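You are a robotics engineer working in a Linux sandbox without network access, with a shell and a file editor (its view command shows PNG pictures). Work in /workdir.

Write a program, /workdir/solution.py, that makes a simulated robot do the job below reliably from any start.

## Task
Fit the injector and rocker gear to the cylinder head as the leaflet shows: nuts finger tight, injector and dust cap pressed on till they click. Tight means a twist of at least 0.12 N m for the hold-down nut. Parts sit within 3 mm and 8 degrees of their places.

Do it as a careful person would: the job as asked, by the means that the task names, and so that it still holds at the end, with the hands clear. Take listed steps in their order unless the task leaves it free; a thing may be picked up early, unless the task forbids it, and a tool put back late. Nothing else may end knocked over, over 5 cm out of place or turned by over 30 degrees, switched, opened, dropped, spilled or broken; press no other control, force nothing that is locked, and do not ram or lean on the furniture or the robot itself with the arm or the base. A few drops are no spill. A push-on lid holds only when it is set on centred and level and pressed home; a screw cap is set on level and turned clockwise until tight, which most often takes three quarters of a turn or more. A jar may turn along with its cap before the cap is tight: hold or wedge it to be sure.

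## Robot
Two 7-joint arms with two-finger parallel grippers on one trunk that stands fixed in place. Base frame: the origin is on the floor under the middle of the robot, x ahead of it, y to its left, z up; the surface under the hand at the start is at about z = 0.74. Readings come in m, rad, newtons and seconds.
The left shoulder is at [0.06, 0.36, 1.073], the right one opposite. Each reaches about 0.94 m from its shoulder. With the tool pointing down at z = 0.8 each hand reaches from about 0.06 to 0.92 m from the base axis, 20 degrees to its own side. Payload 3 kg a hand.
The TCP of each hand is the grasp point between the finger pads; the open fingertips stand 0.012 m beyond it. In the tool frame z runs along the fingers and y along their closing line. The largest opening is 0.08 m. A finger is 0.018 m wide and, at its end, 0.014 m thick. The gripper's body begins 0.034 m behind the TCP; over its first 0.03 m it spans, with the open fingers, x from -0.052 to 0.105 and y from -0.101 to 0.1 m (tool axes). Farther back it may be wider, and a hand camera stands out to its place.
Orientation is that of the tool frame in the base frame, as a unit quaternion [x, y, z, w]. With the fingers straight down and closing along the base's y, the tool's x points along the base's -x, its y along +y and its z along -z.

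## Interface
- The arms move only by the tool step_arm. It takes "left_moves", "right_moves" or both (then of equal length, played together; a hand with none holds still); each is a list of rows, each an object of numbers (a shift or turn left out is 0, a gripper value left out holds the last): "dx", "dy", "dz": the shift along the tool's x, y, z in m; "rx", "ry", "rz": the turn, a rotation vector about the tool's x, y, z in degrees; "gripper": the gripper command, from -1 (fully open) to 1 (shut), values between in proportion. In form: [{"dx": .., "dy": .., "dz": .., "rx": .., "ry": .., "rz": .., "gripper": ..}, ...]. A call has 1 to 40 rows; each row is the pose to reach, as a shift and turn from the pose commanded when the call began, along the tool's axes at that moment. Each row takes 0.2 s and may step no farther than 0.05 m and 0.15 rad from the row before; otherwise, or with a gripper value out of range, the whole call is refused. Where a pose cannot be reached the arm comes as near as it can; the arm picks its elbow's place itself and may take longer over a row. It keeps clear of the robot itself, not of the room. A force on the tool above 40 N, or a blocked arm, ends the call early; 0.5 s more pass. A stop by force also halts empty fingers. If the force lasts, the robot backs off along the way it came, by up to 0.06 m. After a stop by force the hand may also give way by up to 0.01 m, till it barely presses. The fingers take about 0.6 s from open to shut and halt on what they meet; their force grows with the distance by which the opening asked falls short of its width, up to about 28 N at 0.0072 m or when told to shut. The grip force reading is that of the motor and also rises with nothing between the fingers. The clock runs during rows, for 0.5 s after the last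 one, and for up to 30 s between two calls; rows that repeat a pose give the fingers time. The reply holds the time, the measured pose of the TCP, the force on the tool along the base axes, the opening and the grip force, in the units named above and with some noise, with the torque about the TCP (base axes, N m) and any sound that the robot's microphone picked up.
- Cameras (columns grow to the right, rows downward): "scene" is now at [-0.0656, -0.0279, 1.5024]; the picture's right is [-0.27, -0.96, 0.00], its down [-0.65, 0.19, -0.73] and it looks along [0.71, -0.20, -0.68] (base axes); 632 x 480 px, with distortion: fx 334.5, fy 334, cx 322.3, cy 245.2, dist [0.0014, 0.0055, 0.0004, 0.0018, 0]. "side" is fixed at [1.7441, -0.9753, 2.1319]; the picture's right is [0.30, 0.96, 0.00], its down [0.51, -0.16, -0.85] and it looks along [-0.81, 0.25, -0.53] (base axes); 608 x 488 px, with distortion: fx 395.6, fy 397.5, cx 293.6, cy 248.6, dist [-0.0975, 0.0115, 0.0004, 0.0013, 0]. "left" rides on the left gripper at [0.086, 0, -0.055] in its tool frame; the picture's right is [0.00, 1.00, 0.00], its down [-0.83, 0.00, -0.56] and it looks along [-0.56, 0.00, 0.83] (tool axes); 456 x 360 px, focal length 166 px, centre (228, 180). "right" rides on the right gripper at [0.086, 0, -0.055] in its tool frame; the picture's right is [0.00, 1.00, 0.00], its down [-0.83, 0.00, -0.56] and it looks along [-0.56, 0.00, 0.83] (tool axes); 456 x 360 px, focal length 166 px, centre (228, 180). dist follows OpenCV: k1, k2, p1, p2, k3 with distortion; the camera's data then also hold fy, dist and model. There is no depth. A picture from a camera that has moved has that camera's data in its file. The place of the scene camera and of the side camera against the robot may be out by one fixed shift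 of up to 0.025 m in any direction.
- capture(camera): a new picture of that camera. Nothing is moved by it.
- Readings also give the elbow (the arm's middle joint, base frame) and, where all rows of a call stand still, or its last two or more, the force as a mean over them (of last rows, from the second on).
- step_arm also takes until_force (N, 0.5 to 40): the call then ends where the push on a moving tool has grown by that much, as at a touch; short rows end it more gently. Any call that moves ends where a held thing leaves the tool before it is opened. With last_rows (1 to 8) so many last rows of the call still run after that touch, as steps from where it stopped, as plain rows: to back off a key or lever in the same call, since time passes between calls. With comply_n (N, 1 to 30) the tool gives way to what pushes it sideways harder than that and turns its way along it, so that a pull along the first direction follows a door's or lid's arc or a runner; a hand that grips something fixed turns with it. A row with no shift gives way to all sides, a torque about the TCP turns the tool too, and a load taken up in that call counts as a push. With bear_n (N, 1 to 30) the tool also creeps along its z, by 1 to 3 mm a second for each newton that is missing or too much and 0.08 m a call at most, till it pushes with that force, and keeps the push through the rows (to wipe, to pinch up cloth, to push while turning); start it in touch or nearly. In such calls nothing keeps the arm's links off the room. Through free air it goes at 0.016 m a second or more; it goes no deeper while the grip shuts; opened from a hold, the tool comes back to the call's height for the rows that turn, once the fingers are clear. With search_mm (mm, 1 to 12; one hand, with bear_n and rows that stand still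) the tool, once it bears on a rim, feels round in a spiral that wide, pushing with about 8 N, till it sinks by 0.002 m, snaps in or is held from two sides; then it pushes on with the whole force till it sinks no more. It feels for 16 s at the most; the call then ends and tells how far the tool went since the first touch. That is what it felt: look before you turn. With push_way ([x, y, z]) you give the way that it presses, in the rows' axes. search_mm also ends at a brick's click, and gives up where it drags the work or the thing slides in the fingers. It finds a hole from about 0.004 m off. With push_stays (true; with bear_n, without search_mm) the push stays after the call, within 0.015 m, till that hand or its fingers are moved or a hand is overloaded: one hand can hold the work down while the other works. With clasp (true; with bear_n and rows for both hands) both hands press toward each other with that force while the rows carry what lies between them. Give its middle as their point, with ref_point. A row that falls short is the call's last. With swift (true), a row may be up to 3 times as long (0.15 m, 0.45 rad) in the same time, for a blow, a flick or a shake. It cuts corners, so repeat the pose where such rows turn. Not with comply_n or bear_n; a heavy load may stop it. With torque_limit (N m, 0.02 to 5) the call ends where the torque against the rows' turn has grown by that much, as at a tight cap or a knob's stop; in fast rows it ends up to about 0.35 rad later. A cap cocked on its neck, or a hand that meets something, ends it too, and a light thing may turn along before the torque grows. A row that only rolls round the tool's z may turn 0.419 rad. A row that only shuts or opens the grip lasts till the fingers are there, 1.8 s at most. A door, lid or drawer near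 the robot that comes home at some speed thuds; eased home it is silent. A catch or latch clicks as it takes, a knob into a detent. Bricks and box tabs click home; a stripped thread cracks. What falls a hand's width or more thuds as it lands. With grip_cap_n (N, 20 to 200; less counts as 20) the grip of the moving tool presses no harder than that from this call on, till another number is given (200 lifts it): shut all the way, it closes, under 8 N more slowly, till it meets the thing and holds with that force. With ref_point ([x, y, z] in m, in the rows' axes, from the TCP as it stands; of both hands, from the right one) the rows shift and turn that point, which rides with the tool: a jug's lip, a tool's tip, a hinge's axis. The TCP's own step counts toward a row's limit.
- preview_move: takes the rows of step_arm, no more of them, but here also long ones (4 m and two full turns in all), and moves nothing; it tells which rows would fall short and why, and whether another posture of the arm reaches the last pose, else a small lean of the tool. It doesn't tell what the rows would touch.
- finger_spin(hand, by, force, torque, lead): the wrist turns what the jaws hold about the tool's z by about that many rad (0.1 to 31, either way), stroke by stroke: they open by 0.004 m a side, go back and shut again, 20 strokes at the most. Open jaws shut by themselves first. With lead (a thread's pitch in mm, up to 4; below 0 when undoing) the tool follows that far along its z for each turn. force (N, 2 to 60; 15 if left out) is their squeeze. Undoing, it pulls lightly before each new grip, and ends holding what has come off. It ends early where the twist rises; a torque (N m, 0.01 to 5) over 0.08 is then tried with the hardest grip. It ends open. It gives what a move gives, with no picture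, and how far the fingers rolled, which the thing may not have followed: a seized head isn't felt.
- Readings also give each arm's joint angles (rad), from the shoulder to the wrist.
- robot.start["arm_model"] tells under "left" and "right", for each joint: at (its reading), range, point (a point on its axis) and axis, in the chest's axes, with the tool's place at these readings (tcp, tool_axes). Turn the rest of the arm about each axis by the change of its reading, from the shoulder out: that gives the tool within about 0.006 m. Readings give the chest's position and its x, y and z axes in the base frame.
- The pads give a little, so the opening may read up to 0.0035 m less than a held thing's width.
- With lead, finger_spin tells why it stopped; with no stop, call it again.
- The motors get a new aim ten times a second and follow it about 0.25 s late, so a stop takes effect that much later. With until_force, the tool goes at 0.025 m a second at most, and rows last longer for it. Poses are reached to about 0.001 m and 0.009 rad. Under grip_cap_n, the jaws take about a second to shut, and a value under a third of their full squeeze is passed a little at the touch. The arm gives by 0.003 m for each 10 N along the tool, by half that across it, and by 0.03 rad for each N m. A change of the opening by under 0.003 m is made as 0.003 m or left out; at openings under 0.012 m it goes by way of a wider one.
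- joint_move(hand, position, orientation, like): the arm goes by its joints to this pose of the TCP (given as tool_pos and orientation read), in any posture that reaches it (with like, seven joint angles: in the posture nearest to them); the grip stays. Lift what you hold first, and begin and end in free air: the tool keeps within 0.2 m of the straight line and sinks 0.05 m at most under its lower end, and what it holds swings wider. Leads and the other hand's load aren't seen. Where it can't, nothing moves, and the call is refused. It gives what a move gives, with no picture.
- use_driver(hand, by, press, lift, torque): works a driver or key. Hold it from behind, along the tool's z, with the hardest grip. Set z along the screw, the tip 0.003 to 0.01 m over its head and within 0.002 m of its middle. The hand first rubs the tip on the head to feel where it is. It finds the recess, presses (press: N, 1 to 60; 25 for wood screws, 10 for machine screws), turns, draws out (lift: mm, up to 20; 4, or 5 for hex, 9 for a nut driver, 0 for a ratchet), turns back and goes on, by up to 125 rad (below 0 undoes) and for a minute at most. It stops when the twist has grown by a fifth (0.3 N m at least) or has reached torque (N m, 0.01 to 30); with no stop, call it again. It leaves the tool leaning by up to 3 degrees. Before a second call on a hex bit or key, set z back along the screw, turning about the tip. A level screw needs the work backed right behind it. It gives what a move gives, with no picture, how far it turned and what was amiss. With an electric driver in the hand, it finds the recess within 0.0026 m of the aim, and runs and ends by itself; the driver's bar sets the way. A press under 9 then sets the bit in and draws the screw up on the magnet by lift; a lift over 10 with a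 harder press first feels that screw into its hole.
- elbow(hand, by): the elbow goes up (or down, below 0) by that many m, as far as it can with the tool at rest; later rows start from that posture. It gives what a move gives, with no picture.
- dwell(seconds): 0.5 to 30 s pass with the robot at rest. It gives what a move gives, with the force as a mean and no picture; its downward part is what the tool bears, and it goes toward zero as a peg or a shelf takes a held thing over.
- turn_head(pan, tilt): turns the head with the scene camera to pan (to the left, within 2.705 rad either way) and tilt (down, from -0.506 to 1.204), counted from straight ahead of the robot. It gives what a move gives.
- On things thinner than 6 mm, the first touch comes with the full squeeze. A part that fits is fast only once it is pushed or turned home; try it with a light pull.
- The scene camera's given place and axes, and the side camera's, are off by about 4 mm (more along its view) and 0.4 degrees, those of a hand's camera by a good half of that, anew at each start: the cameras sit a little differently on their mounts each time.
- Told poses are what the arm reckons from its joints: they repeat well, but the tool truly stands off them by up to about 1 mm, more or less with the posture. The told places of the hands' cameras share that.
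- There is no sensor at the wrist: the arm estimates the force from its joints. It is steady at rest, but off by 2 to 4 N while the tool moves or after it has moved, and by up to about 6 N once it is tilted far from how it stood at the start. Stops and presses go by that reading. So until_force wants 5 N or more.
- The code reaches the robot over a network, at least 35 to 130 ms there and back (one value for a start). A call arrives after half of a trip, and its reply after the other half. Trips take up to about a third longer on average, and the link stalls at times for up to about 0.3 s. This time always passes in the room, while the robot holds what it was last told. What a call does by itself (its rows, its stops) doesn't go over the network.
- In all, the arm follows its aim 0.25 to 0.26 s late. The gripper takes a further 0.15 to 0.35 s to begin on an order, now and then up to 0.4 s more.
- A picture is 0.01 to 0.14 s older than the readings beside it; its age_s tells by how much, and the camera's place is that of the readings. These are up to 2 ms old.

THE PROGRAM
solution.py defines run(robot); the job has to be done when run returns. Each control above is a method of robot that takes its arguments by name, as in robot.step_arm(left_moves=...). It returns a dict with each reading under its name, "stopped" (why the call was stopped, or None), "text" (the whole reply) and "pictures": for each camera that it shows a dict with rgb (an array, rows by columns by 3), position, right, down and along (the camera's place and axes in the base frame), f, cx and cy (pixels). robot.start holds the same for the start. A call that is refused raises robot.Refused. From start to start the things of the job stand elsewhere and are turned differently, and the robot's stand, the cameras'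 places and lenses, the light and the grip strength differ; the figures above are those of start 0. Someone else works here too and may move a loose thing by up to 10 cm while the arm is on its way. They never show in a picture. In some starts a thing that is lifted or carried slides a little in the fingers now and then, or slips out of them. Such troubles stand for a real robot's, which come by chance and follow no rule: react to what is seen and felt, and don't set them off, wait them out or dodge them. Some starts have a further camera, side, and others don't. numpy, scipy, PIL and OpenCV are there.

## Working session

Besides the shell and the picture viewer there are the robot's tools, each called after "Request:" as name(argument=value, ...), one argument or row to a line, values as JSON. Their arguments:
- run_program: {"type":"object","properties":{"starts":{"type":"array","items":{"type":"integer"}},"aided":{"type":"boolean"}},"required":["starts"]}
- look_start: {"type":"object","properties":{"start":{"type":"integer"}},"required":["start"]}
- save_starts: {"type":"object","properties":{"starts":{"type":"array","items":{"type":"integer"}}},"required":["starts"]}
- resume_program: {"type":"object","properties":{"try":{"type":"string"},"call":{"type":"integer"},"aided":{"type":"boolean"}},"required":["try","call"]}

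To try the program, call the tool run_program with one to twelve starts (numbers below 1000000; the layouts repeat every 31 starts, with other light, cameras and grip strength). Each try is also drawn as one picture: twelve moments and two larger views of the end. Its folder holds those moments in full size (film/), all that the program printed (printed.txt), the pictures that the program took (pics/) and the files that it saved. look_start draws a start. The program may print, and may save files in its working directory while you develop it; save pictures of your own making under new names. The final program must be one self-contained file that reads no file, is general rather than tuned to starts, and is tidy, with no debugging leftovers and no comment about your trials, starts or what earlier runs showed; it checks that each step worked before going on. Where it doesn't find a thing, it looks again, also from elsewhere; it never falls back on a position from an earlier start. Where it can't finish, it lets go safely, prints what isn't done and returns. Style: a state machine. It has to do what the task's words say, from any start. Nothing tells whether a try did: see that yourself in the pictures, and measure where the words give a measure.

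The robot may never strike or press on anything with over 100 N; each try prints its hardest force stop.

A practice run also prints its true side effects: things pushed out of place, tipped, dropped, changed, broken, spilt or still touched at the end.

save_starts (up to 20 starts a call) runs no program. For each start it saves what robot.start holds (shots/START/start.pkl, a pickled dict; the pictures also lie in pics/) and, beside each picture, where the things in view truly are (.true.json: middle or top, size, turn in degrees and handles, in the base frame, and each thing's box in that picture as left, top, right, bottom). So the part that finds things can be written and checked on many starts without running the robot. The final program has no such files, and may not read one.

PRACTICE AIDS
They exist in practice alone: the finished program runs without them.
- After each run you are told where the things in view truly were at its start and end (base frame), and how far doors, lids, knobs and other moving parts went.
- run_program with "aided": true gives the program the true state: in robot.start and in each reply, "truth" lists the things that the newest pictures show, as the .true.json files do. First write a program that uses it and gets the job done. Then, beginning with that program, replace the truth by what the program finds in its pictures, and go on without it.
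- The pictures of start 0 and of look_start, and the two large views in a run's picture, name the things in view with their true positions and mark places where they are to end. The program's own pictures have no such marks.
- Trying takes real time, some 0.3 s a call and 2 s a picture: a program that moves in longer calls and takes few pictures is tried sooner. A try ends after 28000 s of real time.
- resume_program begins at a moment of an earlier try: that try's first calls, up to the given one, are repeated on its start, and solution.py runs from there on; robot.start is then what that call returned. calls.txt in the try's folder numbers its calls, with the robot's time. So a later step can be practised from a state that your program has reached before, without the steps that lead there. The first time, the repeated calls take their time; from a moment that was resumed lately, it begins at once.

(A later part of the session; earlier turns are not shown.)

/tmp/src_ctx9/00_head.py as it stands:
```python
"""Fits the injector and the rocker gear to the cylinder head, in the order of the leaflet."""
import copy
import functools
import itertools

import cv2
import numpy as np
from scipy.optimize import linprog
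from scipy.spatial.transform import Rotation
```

```bash
cd /workdir && cat src/60_job.py
```

```text
# ---------------------------------------------------------------- the job

SURVEY_SPOTS = {"left": ((0.47, 0.36), (0.76, 0.36), (0.76, 0.12), (0.47, 0.12)),
                "right": ((0.47, -0.62), (0.76, -0.62), (0.76, -0.38), (0.47, -0.38), (0.47, -0.13), (0.76, -0.13))}
SURE, FAIR, FAINT = 0.75, 0.55, 0.4  # the certainty of a fit
MOST_SETBACKS, MOST_PICKS = 12, 16  # for each step


class Job:
    """A state machine: each state is a method that returns the next one, or raises a Setback.

    While a part is in a hand, held is its pose in the tool's frame; local is the head's pose as last seen.
    Shunned are the tool poses of the picks tried for this step, barren the points where a pick found nothing."""

    def __init__(self, robot):
        self.link = Link(robot)
        self.arms = [Arm(self.link, name) for name in ("left", "right")]
        self.bench = Bench()
        self.views, self.shunned, self.barren, self.stranded = [], [], [], []
        self.surveys = self.setbacks = 0
        self.plan = self.held = self.local = None
        self.rolled, self.tight, self.touched = 0.0, False, False

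    def run(self):
        state = self.survey
        while state:
            try:
                state = state()
            except (Setback, ValueError, cv2.error) as setback:
                print(f"Setback: {setback}.")
                state = self.after_setback(state, getattr(setback, "resume", None))
        if self.bench.steps:
            print("Not done:", ", ".join(step.name for step in self.bench.steps))

    def after_setback(self, state, resume):
        self.setbacks += 1
        if self.setbacks > MOST_SETBACKS + 3:
            return None
        if state in (self.give_up, self.finish) or self.setbacks > MOST_SETBACKS:
            return self.give_up
        return resume or (state if state in (self.tighten, self.release, self.check) else self.recover)

    @property
    def step(self):
        return self.bench.steps[0]

    @property
    def arm(self):
        return self.plan.arm

    @property
    def part(self):
        return self.plan.part

    # Getting about

    def travel(self, arm, goal, opening=None):
        """Takes one arm to the goal, once the other is out of its way."""
        for other in self.arms:
            if other.is_wrist_over():
                other.unwind()
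            if other is not arm and not other.is_at(other.rest, 0.03):
                self.fly(other, other.rest)
        if arm.is_wound_up() and gap(arm.aim, goal) > 0.1:
            self.fly(arm, arm.aloft)
            arm.raise_elbow(0)
            arm.unwind()
        self.fly(arm, goal, opening)

    def fly(self, arm, goal, opening=None):
        if self.held is not None and arm is self.arm:
            relief, load = self.bench.airspace(self.part), carry(self.held, self.part.kind.skin)
        else:
            relief, load = self.bench.airspace(), NO_LOAD
        arm.move(*route(arm, goal, relief, max(opening or 0, arm.opening), load), opening=opening)

    def look_from(self, arm, tool, opening=WIDEST):
        """A view from that pose, or from one near it that is free and in easy reach."""
        relief, outward, options = self.bench.airspace(), unit((tool[:3, 3] - arm.shoulder) * (1, 1, 0)), []
        for distance, turn in itertools.product(np.arange(-0.4, 0.2, 0.01), (0, 0.25, -0.25)):
            free = nudged(tool, np.r_[distance * outward, turn * UP])
            free = raised(free, max(relief.shortfall(arm, free, opening, NO_LOAD), 0))
            options.append((max(arm.strain(free), 5) + 30 * abs(distance) + 4 * abs(turn), free))
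        cost, free = min(options, key=by_cost)
        if cost == np.inf:
            raise Setback(f"the {arm.name} arm has no place to look from")
        self.travel(arm, free, opening)
        return arm.look()

    # Finding things

    def survey(self):
        """Looks over the whole table, each time from other sides."""
        heading = (0, 40, -40)[self.surveys % 3] * DEG
        self.surveys += 1
        self.views = [self.look_from(arm, shift(x, y, TABLE + 0.31) @ spin(z=heading) @ DOWN)
                      for arm in self.arms for x, y in SURVEY_SPOTS[arm.name]]
        calibrated = all(arm.head is not None for arm in self.arms)
        if not calibrated:
            self.bench.find_head(self.views)
        if not calibrated or self.step.kind is INJECTOR:
            self.bench.find_fixtures(self.views)
        return self.find_parts if calibrated else self.calibrate

    def calibrate(self):
        """Learns from views of the head how each camera sits on its hand."""
        centre = carry(self.bench.head, (0.01, 0, 0))
        for arm in self.arms[::-1]:
            bearing = np.arctan2(*(centre - arm.shoulder)[1::-1])
            for turn, lean, height in ((85, 0, 0.27), (0, 0, 0.26), (0, -25, 0.3), (-85, 0, 0.27), (-140, 0, 0.33)):
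                tool = pose(centre + height * UP) @ spin(z=bearing + arm.side * turn * DEG) @ spin(y=lean * DEG) @ DOWN
                self.views.append(self.look_from(arm, tool @ shift(x=0.04 * bool(lean))))
            head, support = calibrated_head(self.bench.head, [view for view in self.views if view.mount is arm.mount])
            if support < 0.25:
                raise Setback(f"the {arm.name} camera does not see the head clearly")
            arm.head, arm.clarity = head, support
        self.bench.head = self.arms[1].head
        self.bench.find_fixtures(self.views)
        return self.find_parts

    def find_parts(self):
        """Follows up the leads in the survey, until each part that is needed has been seen close up."""
        bench = self.bench
        if INJECTOR in bench.missing():
            standing = Part(INJECTOR, raised(bench.fixtures[TUBE], 12 * MM))
            if Scene(self.views, standing.middle, bench.bodies()).follow(standing).certainty > FAINT:
                bench.add(standing)
        for kinds in LOOKALIKES:
            if bench.missing() & set(kinds):
                self.follow_up(bench.leads(self.views, kinds, self.odds_of_fall(kinds)), kinds)
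        if not bench.missing():
            self.surveys = 0
        elif self.surveys < 3:
            return self.survey
        elif self.step.kind not in [part.kind for part in bench.parts]:
            self.setbacks += 3
            raise Setback(f"no {self.step.kind.name} was found")
        return self.choose

    def follow_up(self, points, kinds):
        """Examines the points in turn. Doubtful finds count only if no better ones turn up, survey after survey."""
        bench, finds = self.bench, []
        for point in points:
            if not bench.is_taken(point):
                finds.append(self.examine(point, kinds))
                if finds[-1][0] > SURE:
                    bench.add(finds[-1][1])
            if not bench.missing() & set(kinds):
                return
        least = np.interp(self.surveys, (0, 1, 2, 3), (FAIR, 0.65, FAIR, 0.47))
        for certainty, part in sorted(finds, key=by_cost, reverse=True):
            if certainty > least and all(np.linalg.norm(part.middle - point) > 0.015 for point in self.barren):
                bench.add(part)

    def examine(self, point, kinds):
        """Looks closely at a point, once more if in doubt. Tells how certain it is of a part there, and the part."""
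        bench, radius, best = self.bench, max(kind.size.max() for kind in kinds) / 2, (0, None)
        for _ in range(2):
            relief, bodies = bench.airspace(), nearby(bench.bodies(), point, 0.25)
            options = [(*vantages(arm, point, radius, relief, bodies), arm) for arm in self.arms]
            _, tools, arm = min(options, key=lambda option: option[0] + 2 * option[2].is_at(option[2].rest, 0.03))
            views = [self.look_from(arm, tool) for tool in tools]
            if not views:
                break
            kind, fit = Scene(views, point, bodies).recognise(kinds, self.odds_of_fall(kinds))
            if kind not in bench.missing():
                break
            part = Part(kind, fit.frame)
            best = max(best, (fit.certainty, part), key=by_cost)
            if not FAINT < fit.certainty < SURE or np.linalg.norm(part.middle - point) < 5 * MM:
                break
            point = part.middle
        return best

    def odds_of_fall(self, kinds):
        """How readily such a part is taken to have fallen over."""
        if kinds[0].is_small or (self.touched and self.step.kind in kinds):
            return 0.9
        return 0.5 * (self.surveys > 1)

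    def find_again(self):
        """Forgets where the planned part was, and looks for it on whatever lies below that place."""
        bench, kind, point = self.bench, self.part.kind, self.part.middle
        bench.parts = [part for part in bench.parts if part is not self.part]
        point[2] = min(point[2], Relief(bench.bodies()).heights(point[None], 3)[0] + kind.size[2] / 2)
        self.follow_up([point], lookalikes(kind))
        return self.survey if kind in bench.missing() else self.choose

    # Picking a part up

    def choose(self):
        """Chooses the part, the arm and the grip for the next step."""
        if not self.bench.steps:
            return self.finish
        if len(self.shunned) >= MOST_PICKS:
            raise Setback(f"the {self.step.name} was tried too often", self.give_up)
        parts = [part for part in self.bench.parts if part.kind is self.step.kind]
        if not parts:
            return self.survey
        plan = self.plan_for_injector(*parts) if self.step.kind is INJECTOR else self.plan_for(parts)
        if not plan:
            self.bench.parts = [part for part in self.bench.parts if part not in parts]
            self.setbacks += 3
            raise Setback(f"no {self.step.kind.name} can be gripped where it lies")
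        self.plan = plan
        return self.inspect

    def plan_for(self, parts, arms=None):
        plan = None
        for part in parts:
            planner = Planner(arms or self.arms, part, self.step, Relief(self.bench.bodies(part)), self.shunned)
            plan = planner.best(plan.cost if plan else Planner.DEAREST) or plan
        return plan

    def plan_for_injector(self, injector):
        """Notes the parts that no hand could reach, and prefers an arm that can push them out with the injector."""
        bench = self.bench
        rakes = (Rake(self.arms, bench, part) for part in bench.parts if part.middle[0] > bench.head[0, 3] + 0.1
                 and part is not injector)
        rakes = [rake for rake in rakes if rake.is_needed()]
        self.stranded = 2 * [rake.part for rake in rakes]  # twice, since one may be in the way of another

        def cost_of(plan):
            return plan.cost + 50 * sum(not rake.find_path(plan.arm, inverse(plan.grip.tool)) for rake in rakes)
        return min(filter(None, (self.plan_for([injector], [arm]) for arm in self.arms)), key=cost_of, default=None)

    def inspect(self):
        """Checks from just above it that the part lies as it did."""
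        arm, part, plan = self.arm, self.part, self.plan
        self.shunned.append(plan.pick)
        views = [self.look_from(arm, plan.hover @ shift(-0.05, 0, -0.05), plan.opening)]
        self.travel(arm, plan.hover, plan.opening)
        views.append(arm.look())
        fit = Scene(views, part.middle, self.bench.bodies(part)).follow(part)
        if fit.certainty < (FAIR if lean_of(part.frame) < 1 else FAINT) or gap(fit.frame, part.frame) > 6 * MM:
            raise Setback(f"the {part.kind.name} does not lie as it did", self.find_again)
        planned, part.frame = plan.pick, fit.frame
        if not is_near(planned, plan.pick, 1.5 * MM, 3 * DEG):
            if Relief(self.bench.bodies(part)).crowding(arm, raised(plan.pick, 0.5 * MM), plan.opening) == np.inf:
                raise Setback(f"the fingers have too little room at the {part.kind.name}", self.choose)
        return self.pick

    def pick(self):
        arm, part, plan = self.arm, self.part, self.plan
        self.touched = True
        arm.settle(plan.hover)
        if not arm.feel(plan.pick, 12):
            raise Setback(f"the fingers met something on their way to the {part.kind.name}", self.find_again)
        self.held = inverse(arm.tool) @ plan.pick @ inverse(plan.grip.tool)
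        arm.grip(0)
        if arm.opening < 2 * MM:
            self.barren.append(part.middle)
        self.check_grip()
        arm.move(pose(0.1 * part.frame[:3, 2] if part.in_tube else 0.03 * UP) @ arm.aim, step=0.015)
        self.see_held(arm.look())
        return self.carry_on()

    def carry_on(self):
        """The state that follows once the part is in the hand."""
        if not self.plan.to_seat:
            return self.set_down
        return self.push_out if self.stranded else self.align

    def is_holding(self):
        if self.held is None:
            return False
        excess = self.arm.opening - self.plan.grip.width
        leeway = 3 * MM if self.plan.to_seat else 6 * MM
        return -1 * MM - leeway < excess < leeway and self.arm.reading("grasp_force") > 8

    def check_grip(self):
        if not self.is_holding():
            raise Setback(f"the {self.part.kind.name} is not in the fingers")

    def see_held(self, view):
        """Measures how the part sits in the fingers, and whether it has slid in them."""
        self.check_grip()
        kind, frame = self.part.kind, view.tool @ self.held
        if hidden(view.tool, carry(frame, kind.skin), 1 * MM, [(HEAD, self.arm.head)]).mean() > 0.25:
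            return
        pivot = view.tool @ shift(z=FINGERTIP - self.plan.grip.depth)
        spread = (1 * MM, 1 * MM, 0.3 * MM, 0.005, 0.02 if kind.is_small else 0.05, 0.02)
        fits = [Fit(kind.shape, frame, [view], spread, (4, 3, 2, 1.5), pivot=pivot)]
        twists = (0.12, -0.12, 0.24, -0.24, 0.4, -0.4) * (abs(self.arm.opening - self.plan.grip.width) > 1.2 * MM
                                                          or not self.plan.grip.pinch.firm)
        starts = [(slide, turn, 0) for slide in (0, 3 * MM) for turn in (0, 0.1, -0.1)]
        for slide, turn, twist in starts + [(0, 0, twist) for twist in twists]:
            start = raised(pivot @ spin(0, turn, twist) @ inverse(pivot) @ frame, -slide)
            fits.append(Fit(kind.shape, start, [view], (1.5 * MM, 0.5 * MM, 2 * MM, 0.02, 0.1, 0.06 if twist else 0.02),
                            (6, 4, 3, 2, 1.5), pivot=pivot))
        fit = max(fits, key=lambda fit: fit.support * (1.25 if fit is fits[0] else 1))
        self.held = inverse(view.tool) @ fit.frame

    def set_down(self):
        """Puts the part on a roomy spot of the table, from where it can be gripped better."""
        self.put_at(self.plan.target)
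        return self.find_again

    def put_at(self, frame):
        arm = self.arm
        self.travel(arm, raised(frame, 15 * MM) @ inverse(self.held))
        self.see_held(arm.look())
        arm.feel(raised(frame, 0.5 * MM) @ inverse(self.held))
        self.let_go(8 * MM)

    def let_go(self, spare):
        """Opens the fingers and draws them up and off the part."""
        arm, part = self.arm, self.part
        if self.held is not None:
            part.frame, self.held = arm.tool @ self.held, None
        arm.grip(max(self.plan.grip.width, arm.opening * (arm.reading("grasp_force") > 8)) + spare)
        top = carry(part.frame, part.kind.shape.corners)[:, 2].max()
        arm.move(withdrawn(arm.aim, top - arm.aim[2, 3] + 0.035), step=0.015)

    def push_out(self):
        """Pushes a stranded part with the injector to where a hand can take it."""
        arm, part = self.arm, self.stranded[0]
        rake = Rake(self.arms, self.bench, part)
        for _ in range(12):
            stroke = rake.next_stroke(arm, self.held)
            if not stroke:
                break
            self.travel(arm, raised(stroke[0], Rake.LIFT))
            self.see_pushed(part, arm.look())
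            stroke = rake.next_stroke(arm, self.held)
            if stroke:
                self.travel(arm, raised(stroke[0], Rake.LIFT))
                arm.settle(raised(stroke[0], Rake.LIFT))
                if arm.feel(stroke[0]):
                    arm.feel(stroke[1])
                    part.frame = pose((arm.tool - stroke[0])[:3, 3] * Rake.STROKE / gap(*stroke)) @ part.frame
                arm.move(stroke[0], raised(stroke[0], Rake.LIFT), step=0.015)
                self.see_pushed(part, arm.look())
        self.stranded.pop(0)
        return self.carry_on()

    def see_pushed(self, part, view):
        self.see_held(view)
        bodies = self.bench.bodies(part) + [(INJECTOR.shape, view.tool @ self.held)]
        kind, fit = Scene([view], part.middle, bodies).recognise((part.kind,), 0, [(part.kind, part.frame, LEVEL, 1)])
        if kind and fit.certainty > FAIR and not self.bench.is_taken(Part(kind, fit.frame).middle, part):
            part.frame = fit.frame

    # Fitting a part

    def tool_at(self, height):
        """The tool's pose that holds the part at that height above its seat."""
        return raised(self.local @ self.plan.target, height) @ inverse(self.held)

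    def height(self):
        return (self.arm.tool @ self.held)[2, 3] - (self.local @ self.plan.target)[2, 3]

    def see_head(self, view, part_frame):
        """Measures where the head stands, as the arm sees it from here."""
        head, step = self.arm.head, self.step
        others = self.bench.bodies(self.part, self.local)[1:] + [(step.kind.shape, part_frame)]
        self.local = Fit(HEAD, head, [view], (1.5 * MM, 1.5 * MM, 0.7 * MM, 0.001, 0.001, 0.003), (3, 2, 1.5, 1.5),
                         others, pivot=pose(carry(head, step.seat[:3, 3] + step.entry * UP))).frame

    def align(self):
        """Brings the part just over its seat, and corrects by what the camera sees of both."""
        arm, step = self.arm, self.step
        self.local = arm.head
        self.travel(arm, self.tool_at(step.entry + 12 * MM))
        for _ in range(4):
            view = arm.look()
            self.see_held(view)
            self.see_head(view, view.tool @ self.held)
            goal = self.tool_at(step.entry + 4 * MM)
            aligned = arm.is_at(goal, 1.2 * MM)
            arm.settle(goal)
            if aligned:
                break
        return self.insert

    def insert(self):
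        """Lowers the part onto its counterpart, feeling for the hole where it catches."""
        arm, step = self.arm, self.step
        self.link.snaps = 0
        lowest = step.rest - 2 * MM * (bool(step.finish) or not step.rest)
        for reach in (0, 3, 5):
            if reach:
                arm.bear(10, 3, search_mm=reach)
            arm.feel(raised(arm.aim, min(lowest - self.height(), 0)))
            self.check_grip()
            if self.height() < step.rest + np.clip(step.entry / 8, 2.5 * MM, 6 * MM):
                return {"press": self.press, "tighten": self.run_down, None: self.release}[step.finish]
        raise Setback(f"the {step.name} does not go on")

    def press(self):
        for _ in range(2):
            self.arm.bear(30, 15)
            if self.link.snaps:
                return self.release
        raise Setback(f"the {self.step.name} did not click")

    def run_down(self):
        """Leaves the nut to its stud."""
        self.part.frame = raised(self.local @ self.plan.target, min(self.height(), self.step.rest))
        self.held, self.rolled = None, 0.0
        return self.tighten

    def tighten(self):
        """Turns the nut a few turns at a time, with the tool over its axis, until the twist is there.

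        Weak fingers ride over a tight nut's corners, so less twist is asked once it must have run down."""
        arm, part, lowest = self.arm, self.part, (self.local @ self.plan.target)[2, 3]
        for _ in range(7):
            over_nut = arm.eased(part.frame @ SPINNING.contact) @ inverse(SPINNING.contact) @ SPINNING.tool
            if self.rolled or not arm.is_at(over_nut, 3 * MM):
                if arm.opening < SPINNING.width + 6 * MM:
                    arm.grip(SPINNING.width + 10 * MM)
                arm.settle(over_nut)
            rolled, self.tight = arm.twirl(12, float(np.interp(self.rolled, (40, 60), (0.2, 0.14))))
            self.rolled += rolled
            part.frame[2, 3] = max(part.frame[2, 3] - rolled / (2 * np.pi) * THREAD_PITCH, lowest)
            if self.tight:
                break
        return self.release

    def release(self):
        self.let_go(10 * MM if self.step.kind is NUT else 6 * MM)
        return self.check

    def check(self):
        """Looks whether the part sits in its place."""
        step, view = self.step, self.arm.look()
        self.see_head(view, self.local @ self.plan.target)
        seat = self.local @ self.plan.target
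        others, spread = self.bench.bodies(self.part, self.local), (0.5 * MM, 0.5 * MM, 3 * MM, 0.02, 0.02, 0.3)
        fits = [Fit(step.kind.shape, raised(seat, height * MM) @ spin(z=turn), [view], spread, (4, 3, 2, 1.5), others,
                    pivot=seat) for height, turn in ((0, 0), (4, 0), (8, 0), (14, 0), (3, 0.25), (3, -0.25))]
        fit = max(fits, key=lambda fit: fit.support * (1.2 if fit is fits[0] else 1))
        if fit.certainty < FAINT:
            raise Setback(f"the {step.name} is not on the head", self.find_again)
        turned = 0 if step.finish else abs(yaw_of(inverse(seat) @ fit.frame))
        if (gap(fit.frame, seat) > 3.5 * MM or max(lean_of(fit.frame), turned) > 6 * DEG) and step.finish != "press":
            self.part.frame = pose((*seat[:2, 3], fit.frame[2, 3]), seat[:3, :3]) if step.finish else fit.frame
            raise Setback(f"the {step.name} does not sit right", self.tighten if step.finish else self.choose)
        if step.finish == "tighten" and not self.tight:
            raise Setback(f"the {step.name} is not tight", self.tighten)
        self.bench.parts.remove(self.part)
        self.bench.seated.append((self.bench.steps.pop(0), self.plan.target))
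        self.shunned, self.stranded, self.setbacks, self.touched = [], [], 0, False
        return self.choose

    # Ending, well or otherwise

    def recover(self):
        """Goes on from what is now in the hand."""
        if self.is_holding():
            return self.carry_on()
        if self.held is not None:
            self.let_go(8 * MM)
            return self.find_again
        return self.choose if all(arm.head is not None for arm in self.arms) else self.survey

    def give_up(self):
        """Puts back what is in the hand."""
        if self.is_holding():
            self.put_at(self.plan.origin)
        self.held = None
        return self.finish

    def finish(self):
        for arm in self.arms:
            self.travel(arm, arm.rest)


def run(robot):
    Job(robot).run()
```

```bash
cd /workdir && cat src/00_head.py src/40_arm.py src/55_bench.py
```

```text
"""Fits the injector and the rocker gear to the cylinder head, in the order of the leaflet."""
import contextlib
import copy
import functools
import itertools

import cv2
import numpy as np
from scipy.optimize import linprog
from scipy.spatial.transform import Rotation



# ---------------------------------------------------------------- the arms

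WIDEST = 0.08
FINGERTIP = 12 * MM
THREAD_PITCH = 1.5 * MM
BODY_SKIN = np.vstack([solid.skin(6 * MM) for solid in (
    box(-20, 20, -102, 102, -50, -34), box(-31, 31, -102, 102, -110, -50), box(-52, -28, -16, 16, -85, -43),
    box(72, 107, -13, 13, -85, -46), box(25, 80, -13, 13, -100, -62))])
WRIST_SKIN = rod(100, -270, -110, corners=16).skin(15 * MM)
FOREARM_SKIN = np.vstack([solid.skin(15 * MM) for solid in (
    rod(106, -137, 55, place=ALONG_Y, corners=16), box(-45, 45, -55, 125, 0, 200))])
UPPER_ARM, FOREARM, HAND = 0.3266, 0.3928, 0.207
EASY_STRETCH, FULL_STRETCH = 0.707, 0.713


class Setback(Exception):
    """Something did not go as planned. It may name the state in which the job is to resume."""

    def __init__(self, reason, resume=None):
        super().__init__(reason)
        self.resume = resume


@functools.lru_cache(maxsize=None)
def finger_skin(millimetres):
    return np.vstack([solid.skin(2.5 * MM) for solid in finger_solids(millimetres * MM)])


class Link:
    """The robot, with its latest readings."""

    def __init__(self, robot):
        self.robot, self.readings, self.snaps = robot, dict(robot.start), 0

    def call(self, control, **arguments):
        try:
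            reply = getattr(self.robot, control)(**arguments)
        except self.robot.Refused as refusal:
            raise Setback(f"{control} was refused: {refusal}") from refusal
        self.readings.update(reply)
        self.snaps += any(sound in str(reply.get("heard")) for sound in ("snap", "click"))
        return reply


class Arm:
    """One arm with its gripper and hand camera. Its aim is the pose last commanded."""

    def __init__(self, link, name):
        self.link, self.name, self.side = link, name, 1 if name == "left" else -1
        self.shoulder = np.array(link.readings["chest position"]) + (0.06, 0.36 * self.side, 0)
        self.rest = pose((0.36, 0.52 * self.side, TABLE + 0.4)) @ DOWN
        self.aloft = pose((0.58, 0.55 * self.side, TABLE + 0.51)) @ DOWN  # the upper arm stands upright
        self.mount = CAMERA_MOUNT.copy()
        self.camera_offsets = []
        self.head, self.clarity = None, 0.65
        self.aim = self.tool

    def reading(self, name):
        return self.link.readings[f"{self.name}_{name}"]

    @property
    def tool(self):
        return pose(self.reading("tool_pos"), Rotation.from_quat(self.reading("orientation")).as_matrix())

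    @property
    def opening(self):
        return self.reading("width")

    def look(self):
        self.link.call("dwell", seconds=0.5)
        picture = self.link.call("capture", camera=self.name)["pictures"][self.name]
        view = View(picture, self.opening, self.mount, self.clarity)
        self.camera_offsets.append(view.tool[:3, 3] - self.tool[:3, 3])
        view.tool[:3, 3] -= np.median(self.camera_offsets, axis=0)
        return view

    # What the arm can reach

    def attitude(self, tool):
        """The tool's lean as a rotation vector, its heading, and that heading from the wrist's middle."""
        lean = swing(-UP, tool[:3, 2])
        outward = tool[:3, 3] - 0.2 * tool[:3, 2] - self.shoulder
        middle = np.arctan2(outward[1], outward[0]) - self.side * np.pi / 4
        roll = wrap(yaw_of(spin(*-lean) @ tool @ DOWN) - middle)
        return lean, middle + roll, roll

    def wrist(self, tool):
        flange = tool[:3, 3] - HAND * tool[:3, 2]
        inward = self.shoulder - flange
        return flange + 0.088 * unit(inward - tool[:3, 2] * (inward @ tool[:3, 2]))

    def stretch(self, tool):
        return np.linalg.norm(self.wrist(tool) - self.shoulder)

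    def eased(self, tool):
        """The tool, leant by as much as keeps the arm well short of its full stretch."""
        lean = max(self.stretch(tool) - EASY_STRETCH, 0) / HAND
        return nudged(tool, np.r_[0, 0, 0, lean * self.lifting_axis(tool)])

    def strain(self, tool):
        """Nought for an easy pose, growing toward the arm's limits and infinite beyond them."""
        lean, _, roll = self.attitude(tool)
        lean, stretch, across = np.linalg.norm(lean), self.stretch(tool), -self.side * tool[1, 3]
        if not 0.24 < stretch < FULL_STRETCH or abs(roll) > 2.6 or lean > 52 * DEG or across > 0.36:
            return np.inf
        backward = self.backward_bend(tool) if stretch < 0.5 and lean > 10 * DEG else 0
        return ((max(stretch - 0.66, 0) / 0.05) ** 2 + (roll / 2.4) ** 4 + (lean / 0.6) ** 2 + (backward / 0.25) ** 2
                + 2 * max(across, 0))

    def forearm_axis(self, tool):
        """The direction in which the forearm rises from the wrist to the elbow."""
        line, stretch = unit(self.shoulder - self.wrist(tool)), self.stretch(tool)
        rise = 12 * DEG + np.arccos(min((stretch ** 2 + FOREARM ** 2 - UPPER_ARM ** 2) / (2 * stretch * FOREARM), 1))
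        return np.cos(rise) * line + np.sin(rise) * unit(UP - line * line[2])

    def backward_bend(self, tool):
        """How far the tool points up beyond the line of the forearm, where the wrist has little range."""
        return max(np.cross(tool[:3, 2], self.forearm_axis(tool)) @ self.lifting_axis(tool), 0)

    def lifting_axis(self, tool):
        """The level axis about which the arm swings up."""
        return unit(np.cross(tool[:3, 3] - self.shoulder, UP))

    def forearm(self, tool):
        """Points on the wrist and on the forearm, which bulges to the inner side."""
        axis = self.forearm_axis(tool)
        inner = self.side * unit(np.cross(axis, tool[:3, 2]))
        link = pose(self.wrist(tool), np.c_[np.cross(inner, axis), inner, axis])
        return np.vstack([carry(tool, WRIST_SKIN), carry(link, FOREARM_SKIN)])

    def swivel(self):
        """The angle by which the elbow stands off the upright plane through shoulder and wrist."""
        line = unit(self.wrist(self.tool) - self.shoulder)
        elbow, upward = (unit(way - line * (way @ line)) for way in (self.reading("elbow") - self.shoulder, UP))
        return np.arccos(np.clip(elbow @ upward, -1, 1))

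    def is_wound_up(self):
        """Whether the upper arm has rolled over, which leaves the shoulder little range."""
        return abs(self.reading("joint angles")[2]) > np.pi / 2

    def is_wrist_over(self):
        """Whether the wrist has turned over, so that the tool can no longer point down."""
        roll, bend = self.reading("joint angles")[4:6]
        return abs(roll) > np.pi / 2 and bend < 0

    # Moving

    def unwind(self):
        """Swings up from the table and takes the usual posture again, if the joints find a way there."""
        swing_up = max(self.rest[2, 3] - self.aim[2, 3], 0) * np.r_[UP, 1.5 * self.lifting_axis(self.aim)]
        self.play(self.between(self.aim, nudged(self.aim, swing_up)))
        for place in (self.aloft, self.rest)[::-1 if self.is_wrist_over() else 1]:
            with contextlib.suppress(Setback):
                self.link.call("joint_move", hand=self.name, position=place[:3, 3].tolist(), orientation=[0, 1, 0, 0],
                               like=[0, -0.3, 0, 2, 0, 1.3, 0])
                break
        self.aim = self.tool

    def raise_elbow(self, beyond=20 * DEG):
        if self.swivel() > beyond:
            self.link.call("elbow", hand=self.name, by=0.4)

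    def between(self, start, goal, step=0.045, turn=0.13):
        """Poses from start to goal that keep the wrist's roll within its range."""
        (lean0, heading0, _), (lean1, heading1, _) = self.attitude(start), self.attitude(goal)
        angle = np.linalg.norm(lean1 - lean0) + abs(heading1 - heading0)
        count = int(max(gap(start, goal) / step, angle / turn)) + 1
        return [pose(start[:3, 3] + t * (goal[:3, 3] - start[:3, 3]), lean0 + t * (lean1 - lean0))
                @ spin(z=heading0 + t * (heading1 - heading0)) @ DOWN
                for t in np.arange(1, count + 1) / count]

    def play(self, poses, opening=None, **options):
        """Plays one row for each pose, and tells why the arm stopped early, if it did."""
        back, rows = inverse(self.aim), []
        for target in poses:
            change = back @ target
            values = np.r_[change[:3, 3], turn_of(change) / DEG].tolist()
            rows.append(dict(zip(("dx", "dy", "dz", "rx", "ry", "rz"), values)))
            if opening is not None:
                rows[-1]["gripper"] = float(1 - 2 * np.clip(opening / WIDEST, 0, 1))
        stopped = self.link.call("step_arm", **{f"{self.name}_moves": rows}, **options)["stopped"]
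        self.aim = poses[-1] if self.is_at(poses[-1], 2.5 * MM) and not stopped else self.tool
        return stopped

    def move(self, *goals, opening=None, step=0.045):
        """Moves through free air."""
        legs = zip((self.aim,) + goals, goals)
        poses = [target for start, goal in legs for target in self.between(start, goal, step)]
        for first in range(0, len(poses), 20):
            chunk = poses[first:first + 20]
            stopped = self.play(chunk, opening)
            if not stopped and len(chunk) > 4:
                self.raise_elbow()
            if not stopped and not self.is_at(chunk[-1], 2.5 * MM):
                stopped = self.play(self.between(self.aim, chunk[-1], step)[:20])
            if stopped or not self.is_at(chunk[-1], 8 * MM if chunk[-1] is poses[-1] else 25 * MM):
                raise Setback(f"the {self.name} arm did not get there ({stopped or 'it fell short'})")

    def is_at(self, goal, within):
        return is_near(self.tool, goal, within, 14 * within)

    def settle(self, goal):
        """Moves to a goal in free air, and works off most of what the arm lags."""
        self.move(goal, step=0.02)
        for _ in range(2):
            if not self.is_at(goal, 0.55 * MM):
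                lag = np.r_[self.tool[:3, 3] - self.aim[:3, 3], turn_of(self.tool @ inverse(self.aim))]
                self.aim = nudged(self.aim, 0.6 * lag)
                self.move(goal)

    def feel(self, goal, force=9):
        """Moves slowly toward the goal, until it is there or is stopped twice; tells whether it is there."""
        for _ in range(2):
            if not self.play(self.between(self.aim, goal, 5 * MM)[:40], until_force=force) \
                    or self.is_at(goal, 1.5 * MM):
                break
        return self.is_at(goal, 2.5 * MM)

    def bear(self, force, rows, **options):
        """Presses straight down with that force."""
        self.play([self.aim] * rows, bear_n=force, push_way=(-self.tool[2, :3]).tolist(), **options)
        self.aim = self.tool

    def twirl(self, angle, twist):
        """Turns a nut on by that angle. Tells how far the fingers rolled, and whether they met that twist."""
        reply = self.link.call("finger_spin", hand=self.name, by=angle, force=15, torque=twist, lead=THREAD_PITCH / MM)
        self.aim = self.tool
        if self.reading("joint angles")[6] > 1.9:  # the wrist is at the end of its roll
            self.play([self.aim @ spin(z=-turn) for turn in np.arange(0.15, 2.7, 0.14)])
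            self.raise_elbow()
        return reply.get("fingers rolled", 0), "torque asked" in str(reply["stopped"])

    def grip(self, opening):
        """Drives the fingers to that opening, lifting them a little if they jam on the way."""
        for lift in (0, 1.5 * MM):
            if not self.play([raised(self.aim, lift)], opening):
                return
        raise Setback(f"the {self.name} fingers are jammed")


# ---------------------------------------------------------------- what is known of the table

FLAT = (5 * MM, 5 * MM, 0.1 * MM, 0.001, 0.001, 0.05)
HEADINGS = np.arange(-42, 43, 3) * DEG
TUBE_ON_BOARD = shift(50 * MM, 55 * MM)


class Bench:
    """The head, the fixtures, the loose parts, the parts that are fitted and the steps still to do."""

    def __init__(self):
        self.head, self.fixtures, self.parts, self.seated = None, {}, [], []
        self.steps = list(STEPS)

    def bodies(self, but=None, head=None):
        """All that stands on the table, as shapes with their poses."""
        if self.head is None:
            return []
        head = self.head if head is None else head
        return ([(HEAD, head), *self.fixtures.items()] + [(step.kind.shape, head @ seat) for step, seat in self.seated]
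                + [(part.kind.shape, part.frame) for part in self.parts if part is not but])

    def outlook(self, part):
        """The last step that takes such a part, and all else that will stand on the table by then."""
        index = max(index for index, step in enumerate(STEPS) if step.kind is part.kind)
        later = [step.kind for step in STEPS[index + 1:]]
        return STEPS[index], ([(HEAD, self.head), *self.fixtures.items()]
                              + [(step.kind.shape, self.head @ step.seat) for step in STEPS[:index]]
                              + [(other.kind.shape, other.frame) for other in self.parts if other.kind in later])

    def missing(self):
        """The kinds of part of which too few have been found."""
        known, needed = [part.kind for part in self.parts], [step.kind for step in self.steps]
        return {kind for kind in needed if needed.count(kind) > known.count(kind)}

    def airspace(self, but=None):
        """The relief for moving about, which allows for parts that have not been found yet."""
        unseen = [BOARD + min(kind.size[2], PEDESTAL.size[2]) for kind in self.missing()]
        return Relief(self.bodies(but), TABLE + max(unseen, default=0))

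    def is_taken(self, point, but=None):
        """Whether a known part lies at the point."""
        return bool(nearby([(part.kind.shape, part.frame) for part in self.parts if part is not but], point, 3 * MM))

    def add(self, part):
        if part.kind in self.missing() and not self.is_taken(part.middle):
            self.parts.append(part)

    def atlas(self, views, bodies, radius):
        """An atlas of the table about the head, without those bodies."""
        return Atlas(views, bodies, self.head[:2, 3], (0.38, 0.59), radius)

    def find_head(self, views):
        frames = Atlas(views, (), (0.68, -0.13), (0.2, 0.42), 0.16).outlines(HEAD, HEADINGS[::2], 3)
        fit = max((Fit(HEAD, frame, views, FLAT, (4, 3, 2, 1.5)) for frame in frames), key=lambda fit: fit.support)
        if fit.support < 0.15:
            raise Setback("the cylinder head was not found")
        self.head = fit.frame

    def find_fixtures(self, views):
        """Finds the kit boards, the tube that holds the injector and the leaflet."""
        self.fixtures.clear()
        for shape in (ROCKER_BOARD, INJECTOR_BOARD, LEAFLET):
            if shape is LEAFLET:
                atlas = Atlas(views, self.bodies(), (0.76, self.head[1, 3]), (0.26, 0.59), 0.26)
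                frames = atlas.paper_edges(np.ptp(shape.corners[:, 1]), HEADINGS, 6)
            else:
                atlas = self.atlas(views, screens(self.bodies()), 0.16)
                frames = [frame for frame in atlas.outlines(shape, HEADINGS, 3)
                          if all(gap(frame, other) > 0.15 for other in self.fixtures.values())]
            fits = [Fit(shape, frame, views, FLAT, (6, 4, 3, 2, 1.5), self.bodies()) for frame in frames]
            if not fits:
                raise Setback("the kit boards and the leaflet were not all found")
            self.fixtures[shape] = max(fits, key=lambda fit: fit.support).frame
        self.fixtures[TUBE] = self.fixtures[INJECTOR_BOARD] @ TUBE_ON_BOARD

    def leads(self, views, kinds, fallen):
        """The points where parts of these kinds may stand, the likeliest first; then where they may lie fallen."""
        if kinds[0].is_small:
            bodies = [body for body in self.bodies() if body[0] not in BOARDS]
            yield from self.atlas(views, bodies, 0.02).yellow_spots(8)
            return
        atlas, tried = self.atlas(views, screens(self.bodies()), 0.085), []
        for attitudes, count in ((kinds[0].attitudes[:1], 4), (kinds[0].attitudes[1:] if fallen else (), 2)):
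            found = []
            for kind, attitude in itertools.product(self.missing() & set(kinds), attitudes):
                frames = atlas.outlines(kind.shape, kind.headings(attitude, 7.5 * DEG), count, attitude, FLOORS)
                found += [(rank, carry(frame, kind.shape.middle)) for rank, frame in enumerate(frames)]
            for _, point in sorted(found, key=by_cost):
                if all(np.linalg.norm(other - point) > 15 * MM for other in tried):
                    tried.append(point)
                    yield point
```

```bash
cd /workdir && ./build.sh dev/wrap.py && cat dev/lg.sh && cat src/50_plan.py
```

```text
2216 solution.py
#!/bin/bash
# lg.sh run from-pattern lines
grep -v -e "see_head" -e "dwell" /workdir/runs/$1/log.txt | sed 's/stops so far: [0-9]*, the hardest at [0-9]* N\( | \)\?//; s/; the commanded pose is now the measured one//; s/(the readings are from after the stop)//' | grep -v -E "^  #[0-9]+ t=[0-9]+ step_a [lr] n=([2-9]|[12][0-9])  pos.* w=[0-9.]+ *$" | grep -A${3:-30} -m1 -- "$2" | cut -c1-${4:-200}


# ---------------------------------------------------------------- free space and grips

NO_LOAD = np.zeros((0, 3))
GRAZING = 25.0  # the cost of a pose in which the hand may just touch something


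class Relief:
    """The height of everything on the table, millimetre by millimetre."""

    CORNER, CELLS, STEP = np.array([0.1, -0.9]), (1150, 1650), 0.1 * MM

    def __init__(self, bodies, floor=TABLE, guarded=True):
        heights = np.full(self.CELLS, round(floor / self.STEP), np.int16)
        for shape, frame in bodies:
            for solid in shape.solids + shape.guards * guarded:
                self.stamp(heights, solid.moved(frame))
        self.grown = {0: heights}

    def cells(self, points):
        return np.clip(np.round((points[:, :2] - self.CORNER) / MM).astype(int), 0, np.subtract(self.CELLS, 1))

    def stamp(self, heights, solid):
        cells = self.cells(solid.corners)
        low, high = cells.min(0), cells.max(0) + 1
        covered = np.zeros(high - low, np.uint8)
        cv2.fillConvexPoly(covered, cv2.convexHull((cells - low)[:, ::-1].astype(np.int32)), 1)
        inside = np.argwhere(covered) + low
        index = tuple(inside.T)
        heights[index] = np.maximum(heights[index], np.round(solid.top(inside * MM + self.CORNER) / self.STEP))

    def heights(self, points, margin=0):
        """The greatest height within margin millimetres of each point; the least, if the margin is below nought."""
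        if margin not in self.grown:
            form = cv2.getStructuringElement(cv2.MORPH_ELLIPSE if margin < 7 else cv2.MORPH_RECT,
                                             (2 * abs(margin) + 1,) * 2)
            self.grown[margin] = (cv2.dilate if margin > 0 else cv2.erode)(self.grown[0], form)
        return self.grown[margin][tuple(self.cells(points).T)] * self.STEP

    def headroom(self, points, margin):
        return (points[:, 2] - self.heights(points, margin)).min()

    def crowding(self, arm, tool, opening):
        """Nought where the hand has ample room, more where it is tight, infinite where it collides."""
        fingers, body = carry(tool, finger_skin(round(opening / MM))), carry(tool, BODY_SKIN)
        at_fingers = self.headroom(fingers, 1)
        if at_fingers < 0.7 * MM or self.headroom(body, 2) < 1.5 * MM or self.headroom(arm.forearm(tool), 15) < 10 * MM:
            return np.inf
        return (GRAZING * (at_fingers < 1.7 * MM or self.headroom(body, 4) < 2.5 * MM)
                + 1.0 * (self.headroom(fingers, 3) < 1 * MM) + 0.3 * (self.headroom(fingers, 6) < 1 * MM)
                + 0.5 * (self.headroom(body, 10) < 6 * MM))

    def shortfall(self, arm, tool, opening, load):
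        """How much higher the hand and its load must be to travel safely."""
        hand = carry(tool, np.vstack([finger_skin(round(opening / MM))[::3], BODY_SKIN, load]))
        return 12 * MM - self.headroom(np.vstack([hand, arm.forearm(tool)]), 15)


class Grip:
    """How a part sits in a hand. The fingertips reach by depth past the pinch; tool is in the part's frame."""

    def __init__(self, pinch, flip, pitch, depth):
        self.pinch, self.width, self.pitch, self.depth = pinch, pinch.width, pitch, depth
        self.firm = pinch.firm and depth > 1 * MM
        self.contact = pinch.frame @ spin(z=flip) @ DOWN @ spin(y=pitch)
        self.tool = self.contact @ shift(z=depth - FINGERTIP)
        self.cost = pinch.cost + min(abs(pitch) / (25 * DEG), 1.5) + (3.2 * MM - depth) / (3 * MM)


SPINNING = Grip(NUT.pinches[0], 0, 0, 3.2 * MM)


@functools.lru_cache(maxsize=None)
def grips_for(kind):
    """The grips in which the fingers touch the part at the pinch alone."""
    pitches = np.array([0, 4, 12, 24, 35, 45, 56, 66, 78, 90, 103, 135, 155])
    grips = [Grip(pinch, flip, pitch * DEG, depth * MM)
             for pinch, depth in itertools.product(kind.pinches, (3.2, 1.2, -1))
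             for flip in ((0, np.pi) if kind.period > np.pi or pinch.roll else (0,))
             for pitch in np.union1d(pitches, -pitches) if pinch.tips or abs(pitch) < 50]
    return [grip for grip in grips if clears(kind, grip.tool, grip.width + 2 * MM, 0)]


def clears(kind, tool, opening, margin):
    hand = np.vstack([finger_skin(round(opening / MM)), BODY_SKIN[BODY_SKIN[:, 2] > -55 * MM]])
    return kind.shape.distance(carry(tool, hand)).min() > margin


class Approach:
    """How the open hand stands to a grip before it shuts; shutting then draws the part into that grip."""

    def __init__(self, spare, roll, twist, aside):
        self.spare, self.roll, self.twist, self.aside = spare * MM, roll * DEG, twist * DEG, aside
        self.cost = (12 - spare) / 10 + abs(roll) / 6 + abs(twist) / 12 + 2.5 * abs(aside)

    def stance(self, kind, grip):
        """The tool's pose in the part's frame, and the opening."""
        needed = grip.width + self.spare + 14 * MM * abs(np.sin(self.roll))
        if kind.is_small:
            needed += 7 * MM * abs(np.sin(self.twist))
        else:
            needed = needed / np.cos(self.twist) + 20 * MM * abs(np.tan(self.twist))
        aside = self.aside * max(WIDEST - needed, 0) / 2
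        contact = grip.pinch.frame @ spin(z=self.twist) @ inverse(grip.pinch.frame) @ grip.contact @ spin(x=self.roll)
        return contact @ shift(0, aside, grip.depth - FINGERTIP), min(needed + 2 * abs(aside), WIDEST)


APPROACHES = [Approach(*values) for values in itertools.product(
    (12, 6), (0, 10, -10, 20, -20), (0, 14, -14, 28, -28, 45, -45, 58, -58), (0, 1, -1))]


class Plan:
    """One way to move a part: the arm, the open tool's pose in the part's frame, the grip and where it goes.

    The target is a seat in the head's frame, or else a stopover on the table."""

    def __init__(self, part, arm, stance, opening, grip, cost, target, to_seat):
        self.part, self.arm, self.stance, self.opening, self.grip = part, arm, stance, opening, grip
        self.cost, self.origin, self.target, self.to_seat = cost, part.frame, target, to_seat

    @property
    def pick(self):
        return self.part.frame @ self.stance

    @property
    def hover(self):
        """Where the open hand waits, with its fingertips just over the part."""
        top = carry(self.part.frame, self.part.kind.shape.corners)[:, 2].max()
        tips = carry(self.pick, finger_skin(round(self.opening / MM)))[:, 2].min()
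        return withdrawn(self.pick, top - tips + 14 * MM)


class Planner:
    """Finds the easiest way to bring a part to its seat, or to a better place on the table first."""

    DETOUR, DEAREST = 5.0, 66.0

    def __init__(self, arms, part, step, relief, shunned=()):
        self.arms, self.part, self.kind, self.step, self.relief = arms, part, part.kind, step, relief
        self.shunned, self.seatings, self.set_downs = shunned, {}, {}

    def best(self, limit, approaches=APPROACHES):
        best, slides = None, self.kind.is_small or abs(self.part.frame[2, 2]) > 0.7
        options = [(grip.cost + approach.cost, grip, approach)
                   for grip, approach in itertools.product(grips_for(self.kind), approaches)
                   if abs(approach.twist) <= (grip.pinch.twist if slides or grip.pinch.roll else 0)
                   and not (self.part.in_tube and (approach.roll or approach.aside))]
        for cost, grip, approach in sorted(options, key=by_cost):
            if cost >= limit:
                break
            for plan in self.plans(grip, approach, lambda: limit):
                best, limit = plan, plan.cost
        return best

    def plans(self, grip, approach, limit):
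        stance, opening = approach.stance(self.kind, grip)
        for turned in self.kind.turns @ stance:
            pick = self.part.frame @ turned
            if pick[2, 2] > -0.6 or abs(pick[2, 1]) > 0.45:
                continue
            for arm in self.arms:
                end_cost, target, to_seat = self.ending(arm, grip, approach.cost < 2.4)
                cost = grip.cost + approach.cost + end_cost
                if cost < limit():
                    cost += arm.strain(pick) + arm.strain(withdrawn(pick, 0.05))
                if cost < limit():
                    cost += self.relief.crowding(arm, pick, opening)
                    cost += 4 * sum(is_near(pick, failed, 8 * MM, 15 * DEG) for failed in self.shunned)
                if cost < limit() and self.relief.crowding(arm, withdrawn(pick, 0.03), opening) < np.inf \
                        and clears(self.kind, stance, opening, 1.5 * MM):
                    yield Plan(self.part, arm, turned, opening, grip, cost, target, to_seat)

    def ending(self, arm, grip, may_seat):
        """The cost of all that follows the grip, the part's next pose, and whether that is its seat."""
        cost, seat = self.seating(arm, grip) if may_seat else (np.inf, None)
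        if cost < self.DETOUR or (self.kind is INJECTOR and not grip.pinch.roll):
            return cost, seat, True
        if (arm, grip) not in self.set_downs:
            self.set_downs[arm, grip] = self.setting_down(arm, grip)
        return min((cost, seat, True), (*self.set_downs[arm, grip], False), key=by_cost)

    def seating(self, arm, grip):
        """The cost of seating the part with this grip, and its turn on the seat in the head's frame."""
        step, best = self.step, self.seatings.get((arm, grip), (np.inf, None))
        if (arm, grip) in self.seatings or abs(grip.pitch) > step.pitch or not grip.firm:
            return best
        for seat in step.seat @ self.kind.turns:
            tool = raised(arm.head @ seat @ grip.tool, 0 if step.finish else step.rest)
            cost = arm.strain(tool) + arm.strain(raised(tool, step.entry + 8 * MM))
            cost += 3 + abs(grip.pitch) / (6 * DEG) if step.finish and grip.pitch else 0
            cost += 6 * (step.finish == "tighten" and arm.stretch(arm.head @ seat @ SPINNING.tool) > EASY_STRETCH)
            if cost < best[0]:
                over = raised(arm.head @ seat, step.entry + 4 * MM)
                cost += 4 * hidden(over @ grip.tool, carry(over, self.kind.skin), 1 * MM, [(HEAD, arm.head)]).mean()
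                best = min(best, (cost + self.relief.crowding(arm, tool, grip.width + 5 * MM), seat), key=by_cost)
        self.seatings[arm, grip] = best
        return best

    def setting_down(self, arm, grip):
        """The cost and pose of a stopover. A part let go at a tilt falls upright, or onto its side."""
        best, axis = (np.inf, None), -np.sign(grip.pitch) * grip.contact[:3, 1]
        for tilt in grip.pinch.tilts:
            if abs(abs(grip.pitch) - tilt * DEG) > 50 * DEG or (tilt and abs(grip.pitch) < 30 * DEG):
                continue
            tipped = grounded(self.kind.shape, spin(x=grip.pinch.roll) @ spin(*axis * tilt * DEG))
            hand = carry(tipped @ grip.tool, np.vstack([BODY_SKIN, finger_skin(round(grip.width / MM))]))
            if hand[:, 2].min() < 1 * MM:
                continue
            righting = grip.tool @ spin(y=np.sign(grip.pitch) * (tilt - 48) * DEG - grip.pitch)
            for onward, frame in self.stopovers:
                tool = frame @ tipped @ grip.tool
                if tilt >= 90:
                    onward = self.stopovers[0][0] + 2 * arm.strain(frame @ tipped @ righting)
                cost = self.DETOUR + np.interp(tilt, TILTS, (0, 1, 3, 12, 12)) + onward
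                if cost < best[0]:
                    cost += 2 * arm.strain(tool)
                if cost < best[0]:
                    cost += self.relief.crowding(arm, raised(tool, 1 * MM), grip.width + 8 * MM)
                    best = min(best, (cost, frame @ tipped), key=by_cost)
        return best

    def stopovers(self):
        """Poses on roomy spots of the table, each with the cost of going on to the seat from there."""
        head, radius = self.arms[0].head[:3, 3], round(self.kind.size.max() / MM / 2) + 22
        spots = head + list(itertools.product(np.arange(-0.24, 0.13, 0.03), np.arange(-0.48, 0.49, 0.04), [0]))
        spots = spots[(self.relief.heights(spots, radius) < TABLE + MM)
                      & (self.relief.heights(spots, 110) < TABLE + 0.06)]
        spots = sorted(spots, key=lambda spot: max(np.linalg.norm(spot - arm.shoulder) for arm in self.arms))
        lying = grounded(self.kind.shape, self.kind.attitudes[0])
        turns = self.kind.turns[::len(self.kind.turns) // 4 or 1]
        picks = [(grip.cost + self.seating(arm, grip)[0], arm, lying @ turn @ grip.tool)
                 for arm, grip, turn in itertools.product(self.arms, grips_for(self.kind), turns)]
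        picks = [pick for pick in picks if carry(pick[2], BODY_SKIN)[:, 2].min() > 2.5 * MM]
        picks = sorted(picks, key=by_cost)[:4 * len(turns)]
        poses = []
        for (x, y, _), heading in itertools.product(spots[:12:3] + spots[12::8], np.arange(0, 360, 30) * DEG):
            frame = shift(x, y, TABLE) @ spin(z=heading) @ shift(*-carry(lying, self.kind.shape.middle)[:2])
            cost, arm, tool = min(((cost + 2 * arm.strain(frame @ tool), arm, tool) for cost, arm, tool in picks),
                                  key=by_cost)
            poses.append((cost + min(self.relief.crowding(arm, frame @ tool, 0.03), 6), frame))
        return sorted(poses, key=by_cost)


def route(arm, goal, relief, opening, load):
    """Poses from the tool to the goal that pass over all that stands between them."""
    line = [arm.aim] + arm.between(arm.aim, goal, 14 * MM, 0.042)
    heights = np.array([tool[2, 3] for tool in line])
    needed = heights + np.maximum([relief.shortfall(arm, tool, opening, load) for tool in line], 0)
    arch = np.minimum(np.maximum.accumulate(needed), np.maximum.accumulate(needed[::-1])[::-1])
    stops = sorted({*range(0, len(line), 3), len(line) - 1})
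    return [raised(line[k], arch[max(k - 2, 0):k + 3].max() - heights[k]) for k in stops] + [goal]


def vantages(arm, point, radius, relief, bodies):
    """The cost of two tool poses from which the camera sees all about the point, close up and from two sides."""
    options = []
    headings, leans, slants = np.radians(range(0, 360, 30)), np.radians([0, -20, -35, 20]), np.radians([3, 18, 30, 42])
    for heading, lean, slant, spare in itertools.product(headings, leans, slants, (0, 0.035, 0.08, 0.14, 0.2)):
        distance, attitude = 0.11 + radius + spare, spin(z=heading) @ spin(y=lean) @ DOWN
        if slant - radius / distance > -8 * DEG:
            ray = attitude[:3, :3] @ (-np.sin(slant), 0, np.cos(slant))
            tool = shift(*point - distance * ray) @ attitude @ shift(*-CAMERA_MOUNT[:3, 3])
            options.append((arm.strain(tool) + 20 * spare + 4 * max(0.7 + ray[2], 0), tool, ray))
    around = point + np.c_[circle(0.6 * radius, corners=5), np.zeros(5)]

    def first_free(candidates):
        for cost, tool, ray in sorted(candidates, key=by_cost):
            if cost == np.inf:
                break
            if relief.shortfall(arm, tool, WIDEST, NO_LOAD) <= 0 and hidden(tool, around, 0, bodies).sum() < 2:
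                return cost, tool, ray
        return np.inf, None, None

    cost, first, sight = first_free(options)
    if first is None:
        return np.inf, []
    more, second, _ = first_free([(cost + angle_between(first, tool) + 8 * (ray @ sight > 0.87), tool, ray)
                                  for cost, tool, ray in options if ray @ sight < 0.96])
    return (cost + 20, [first]) if second is None else (cost + more, [first, second])
```

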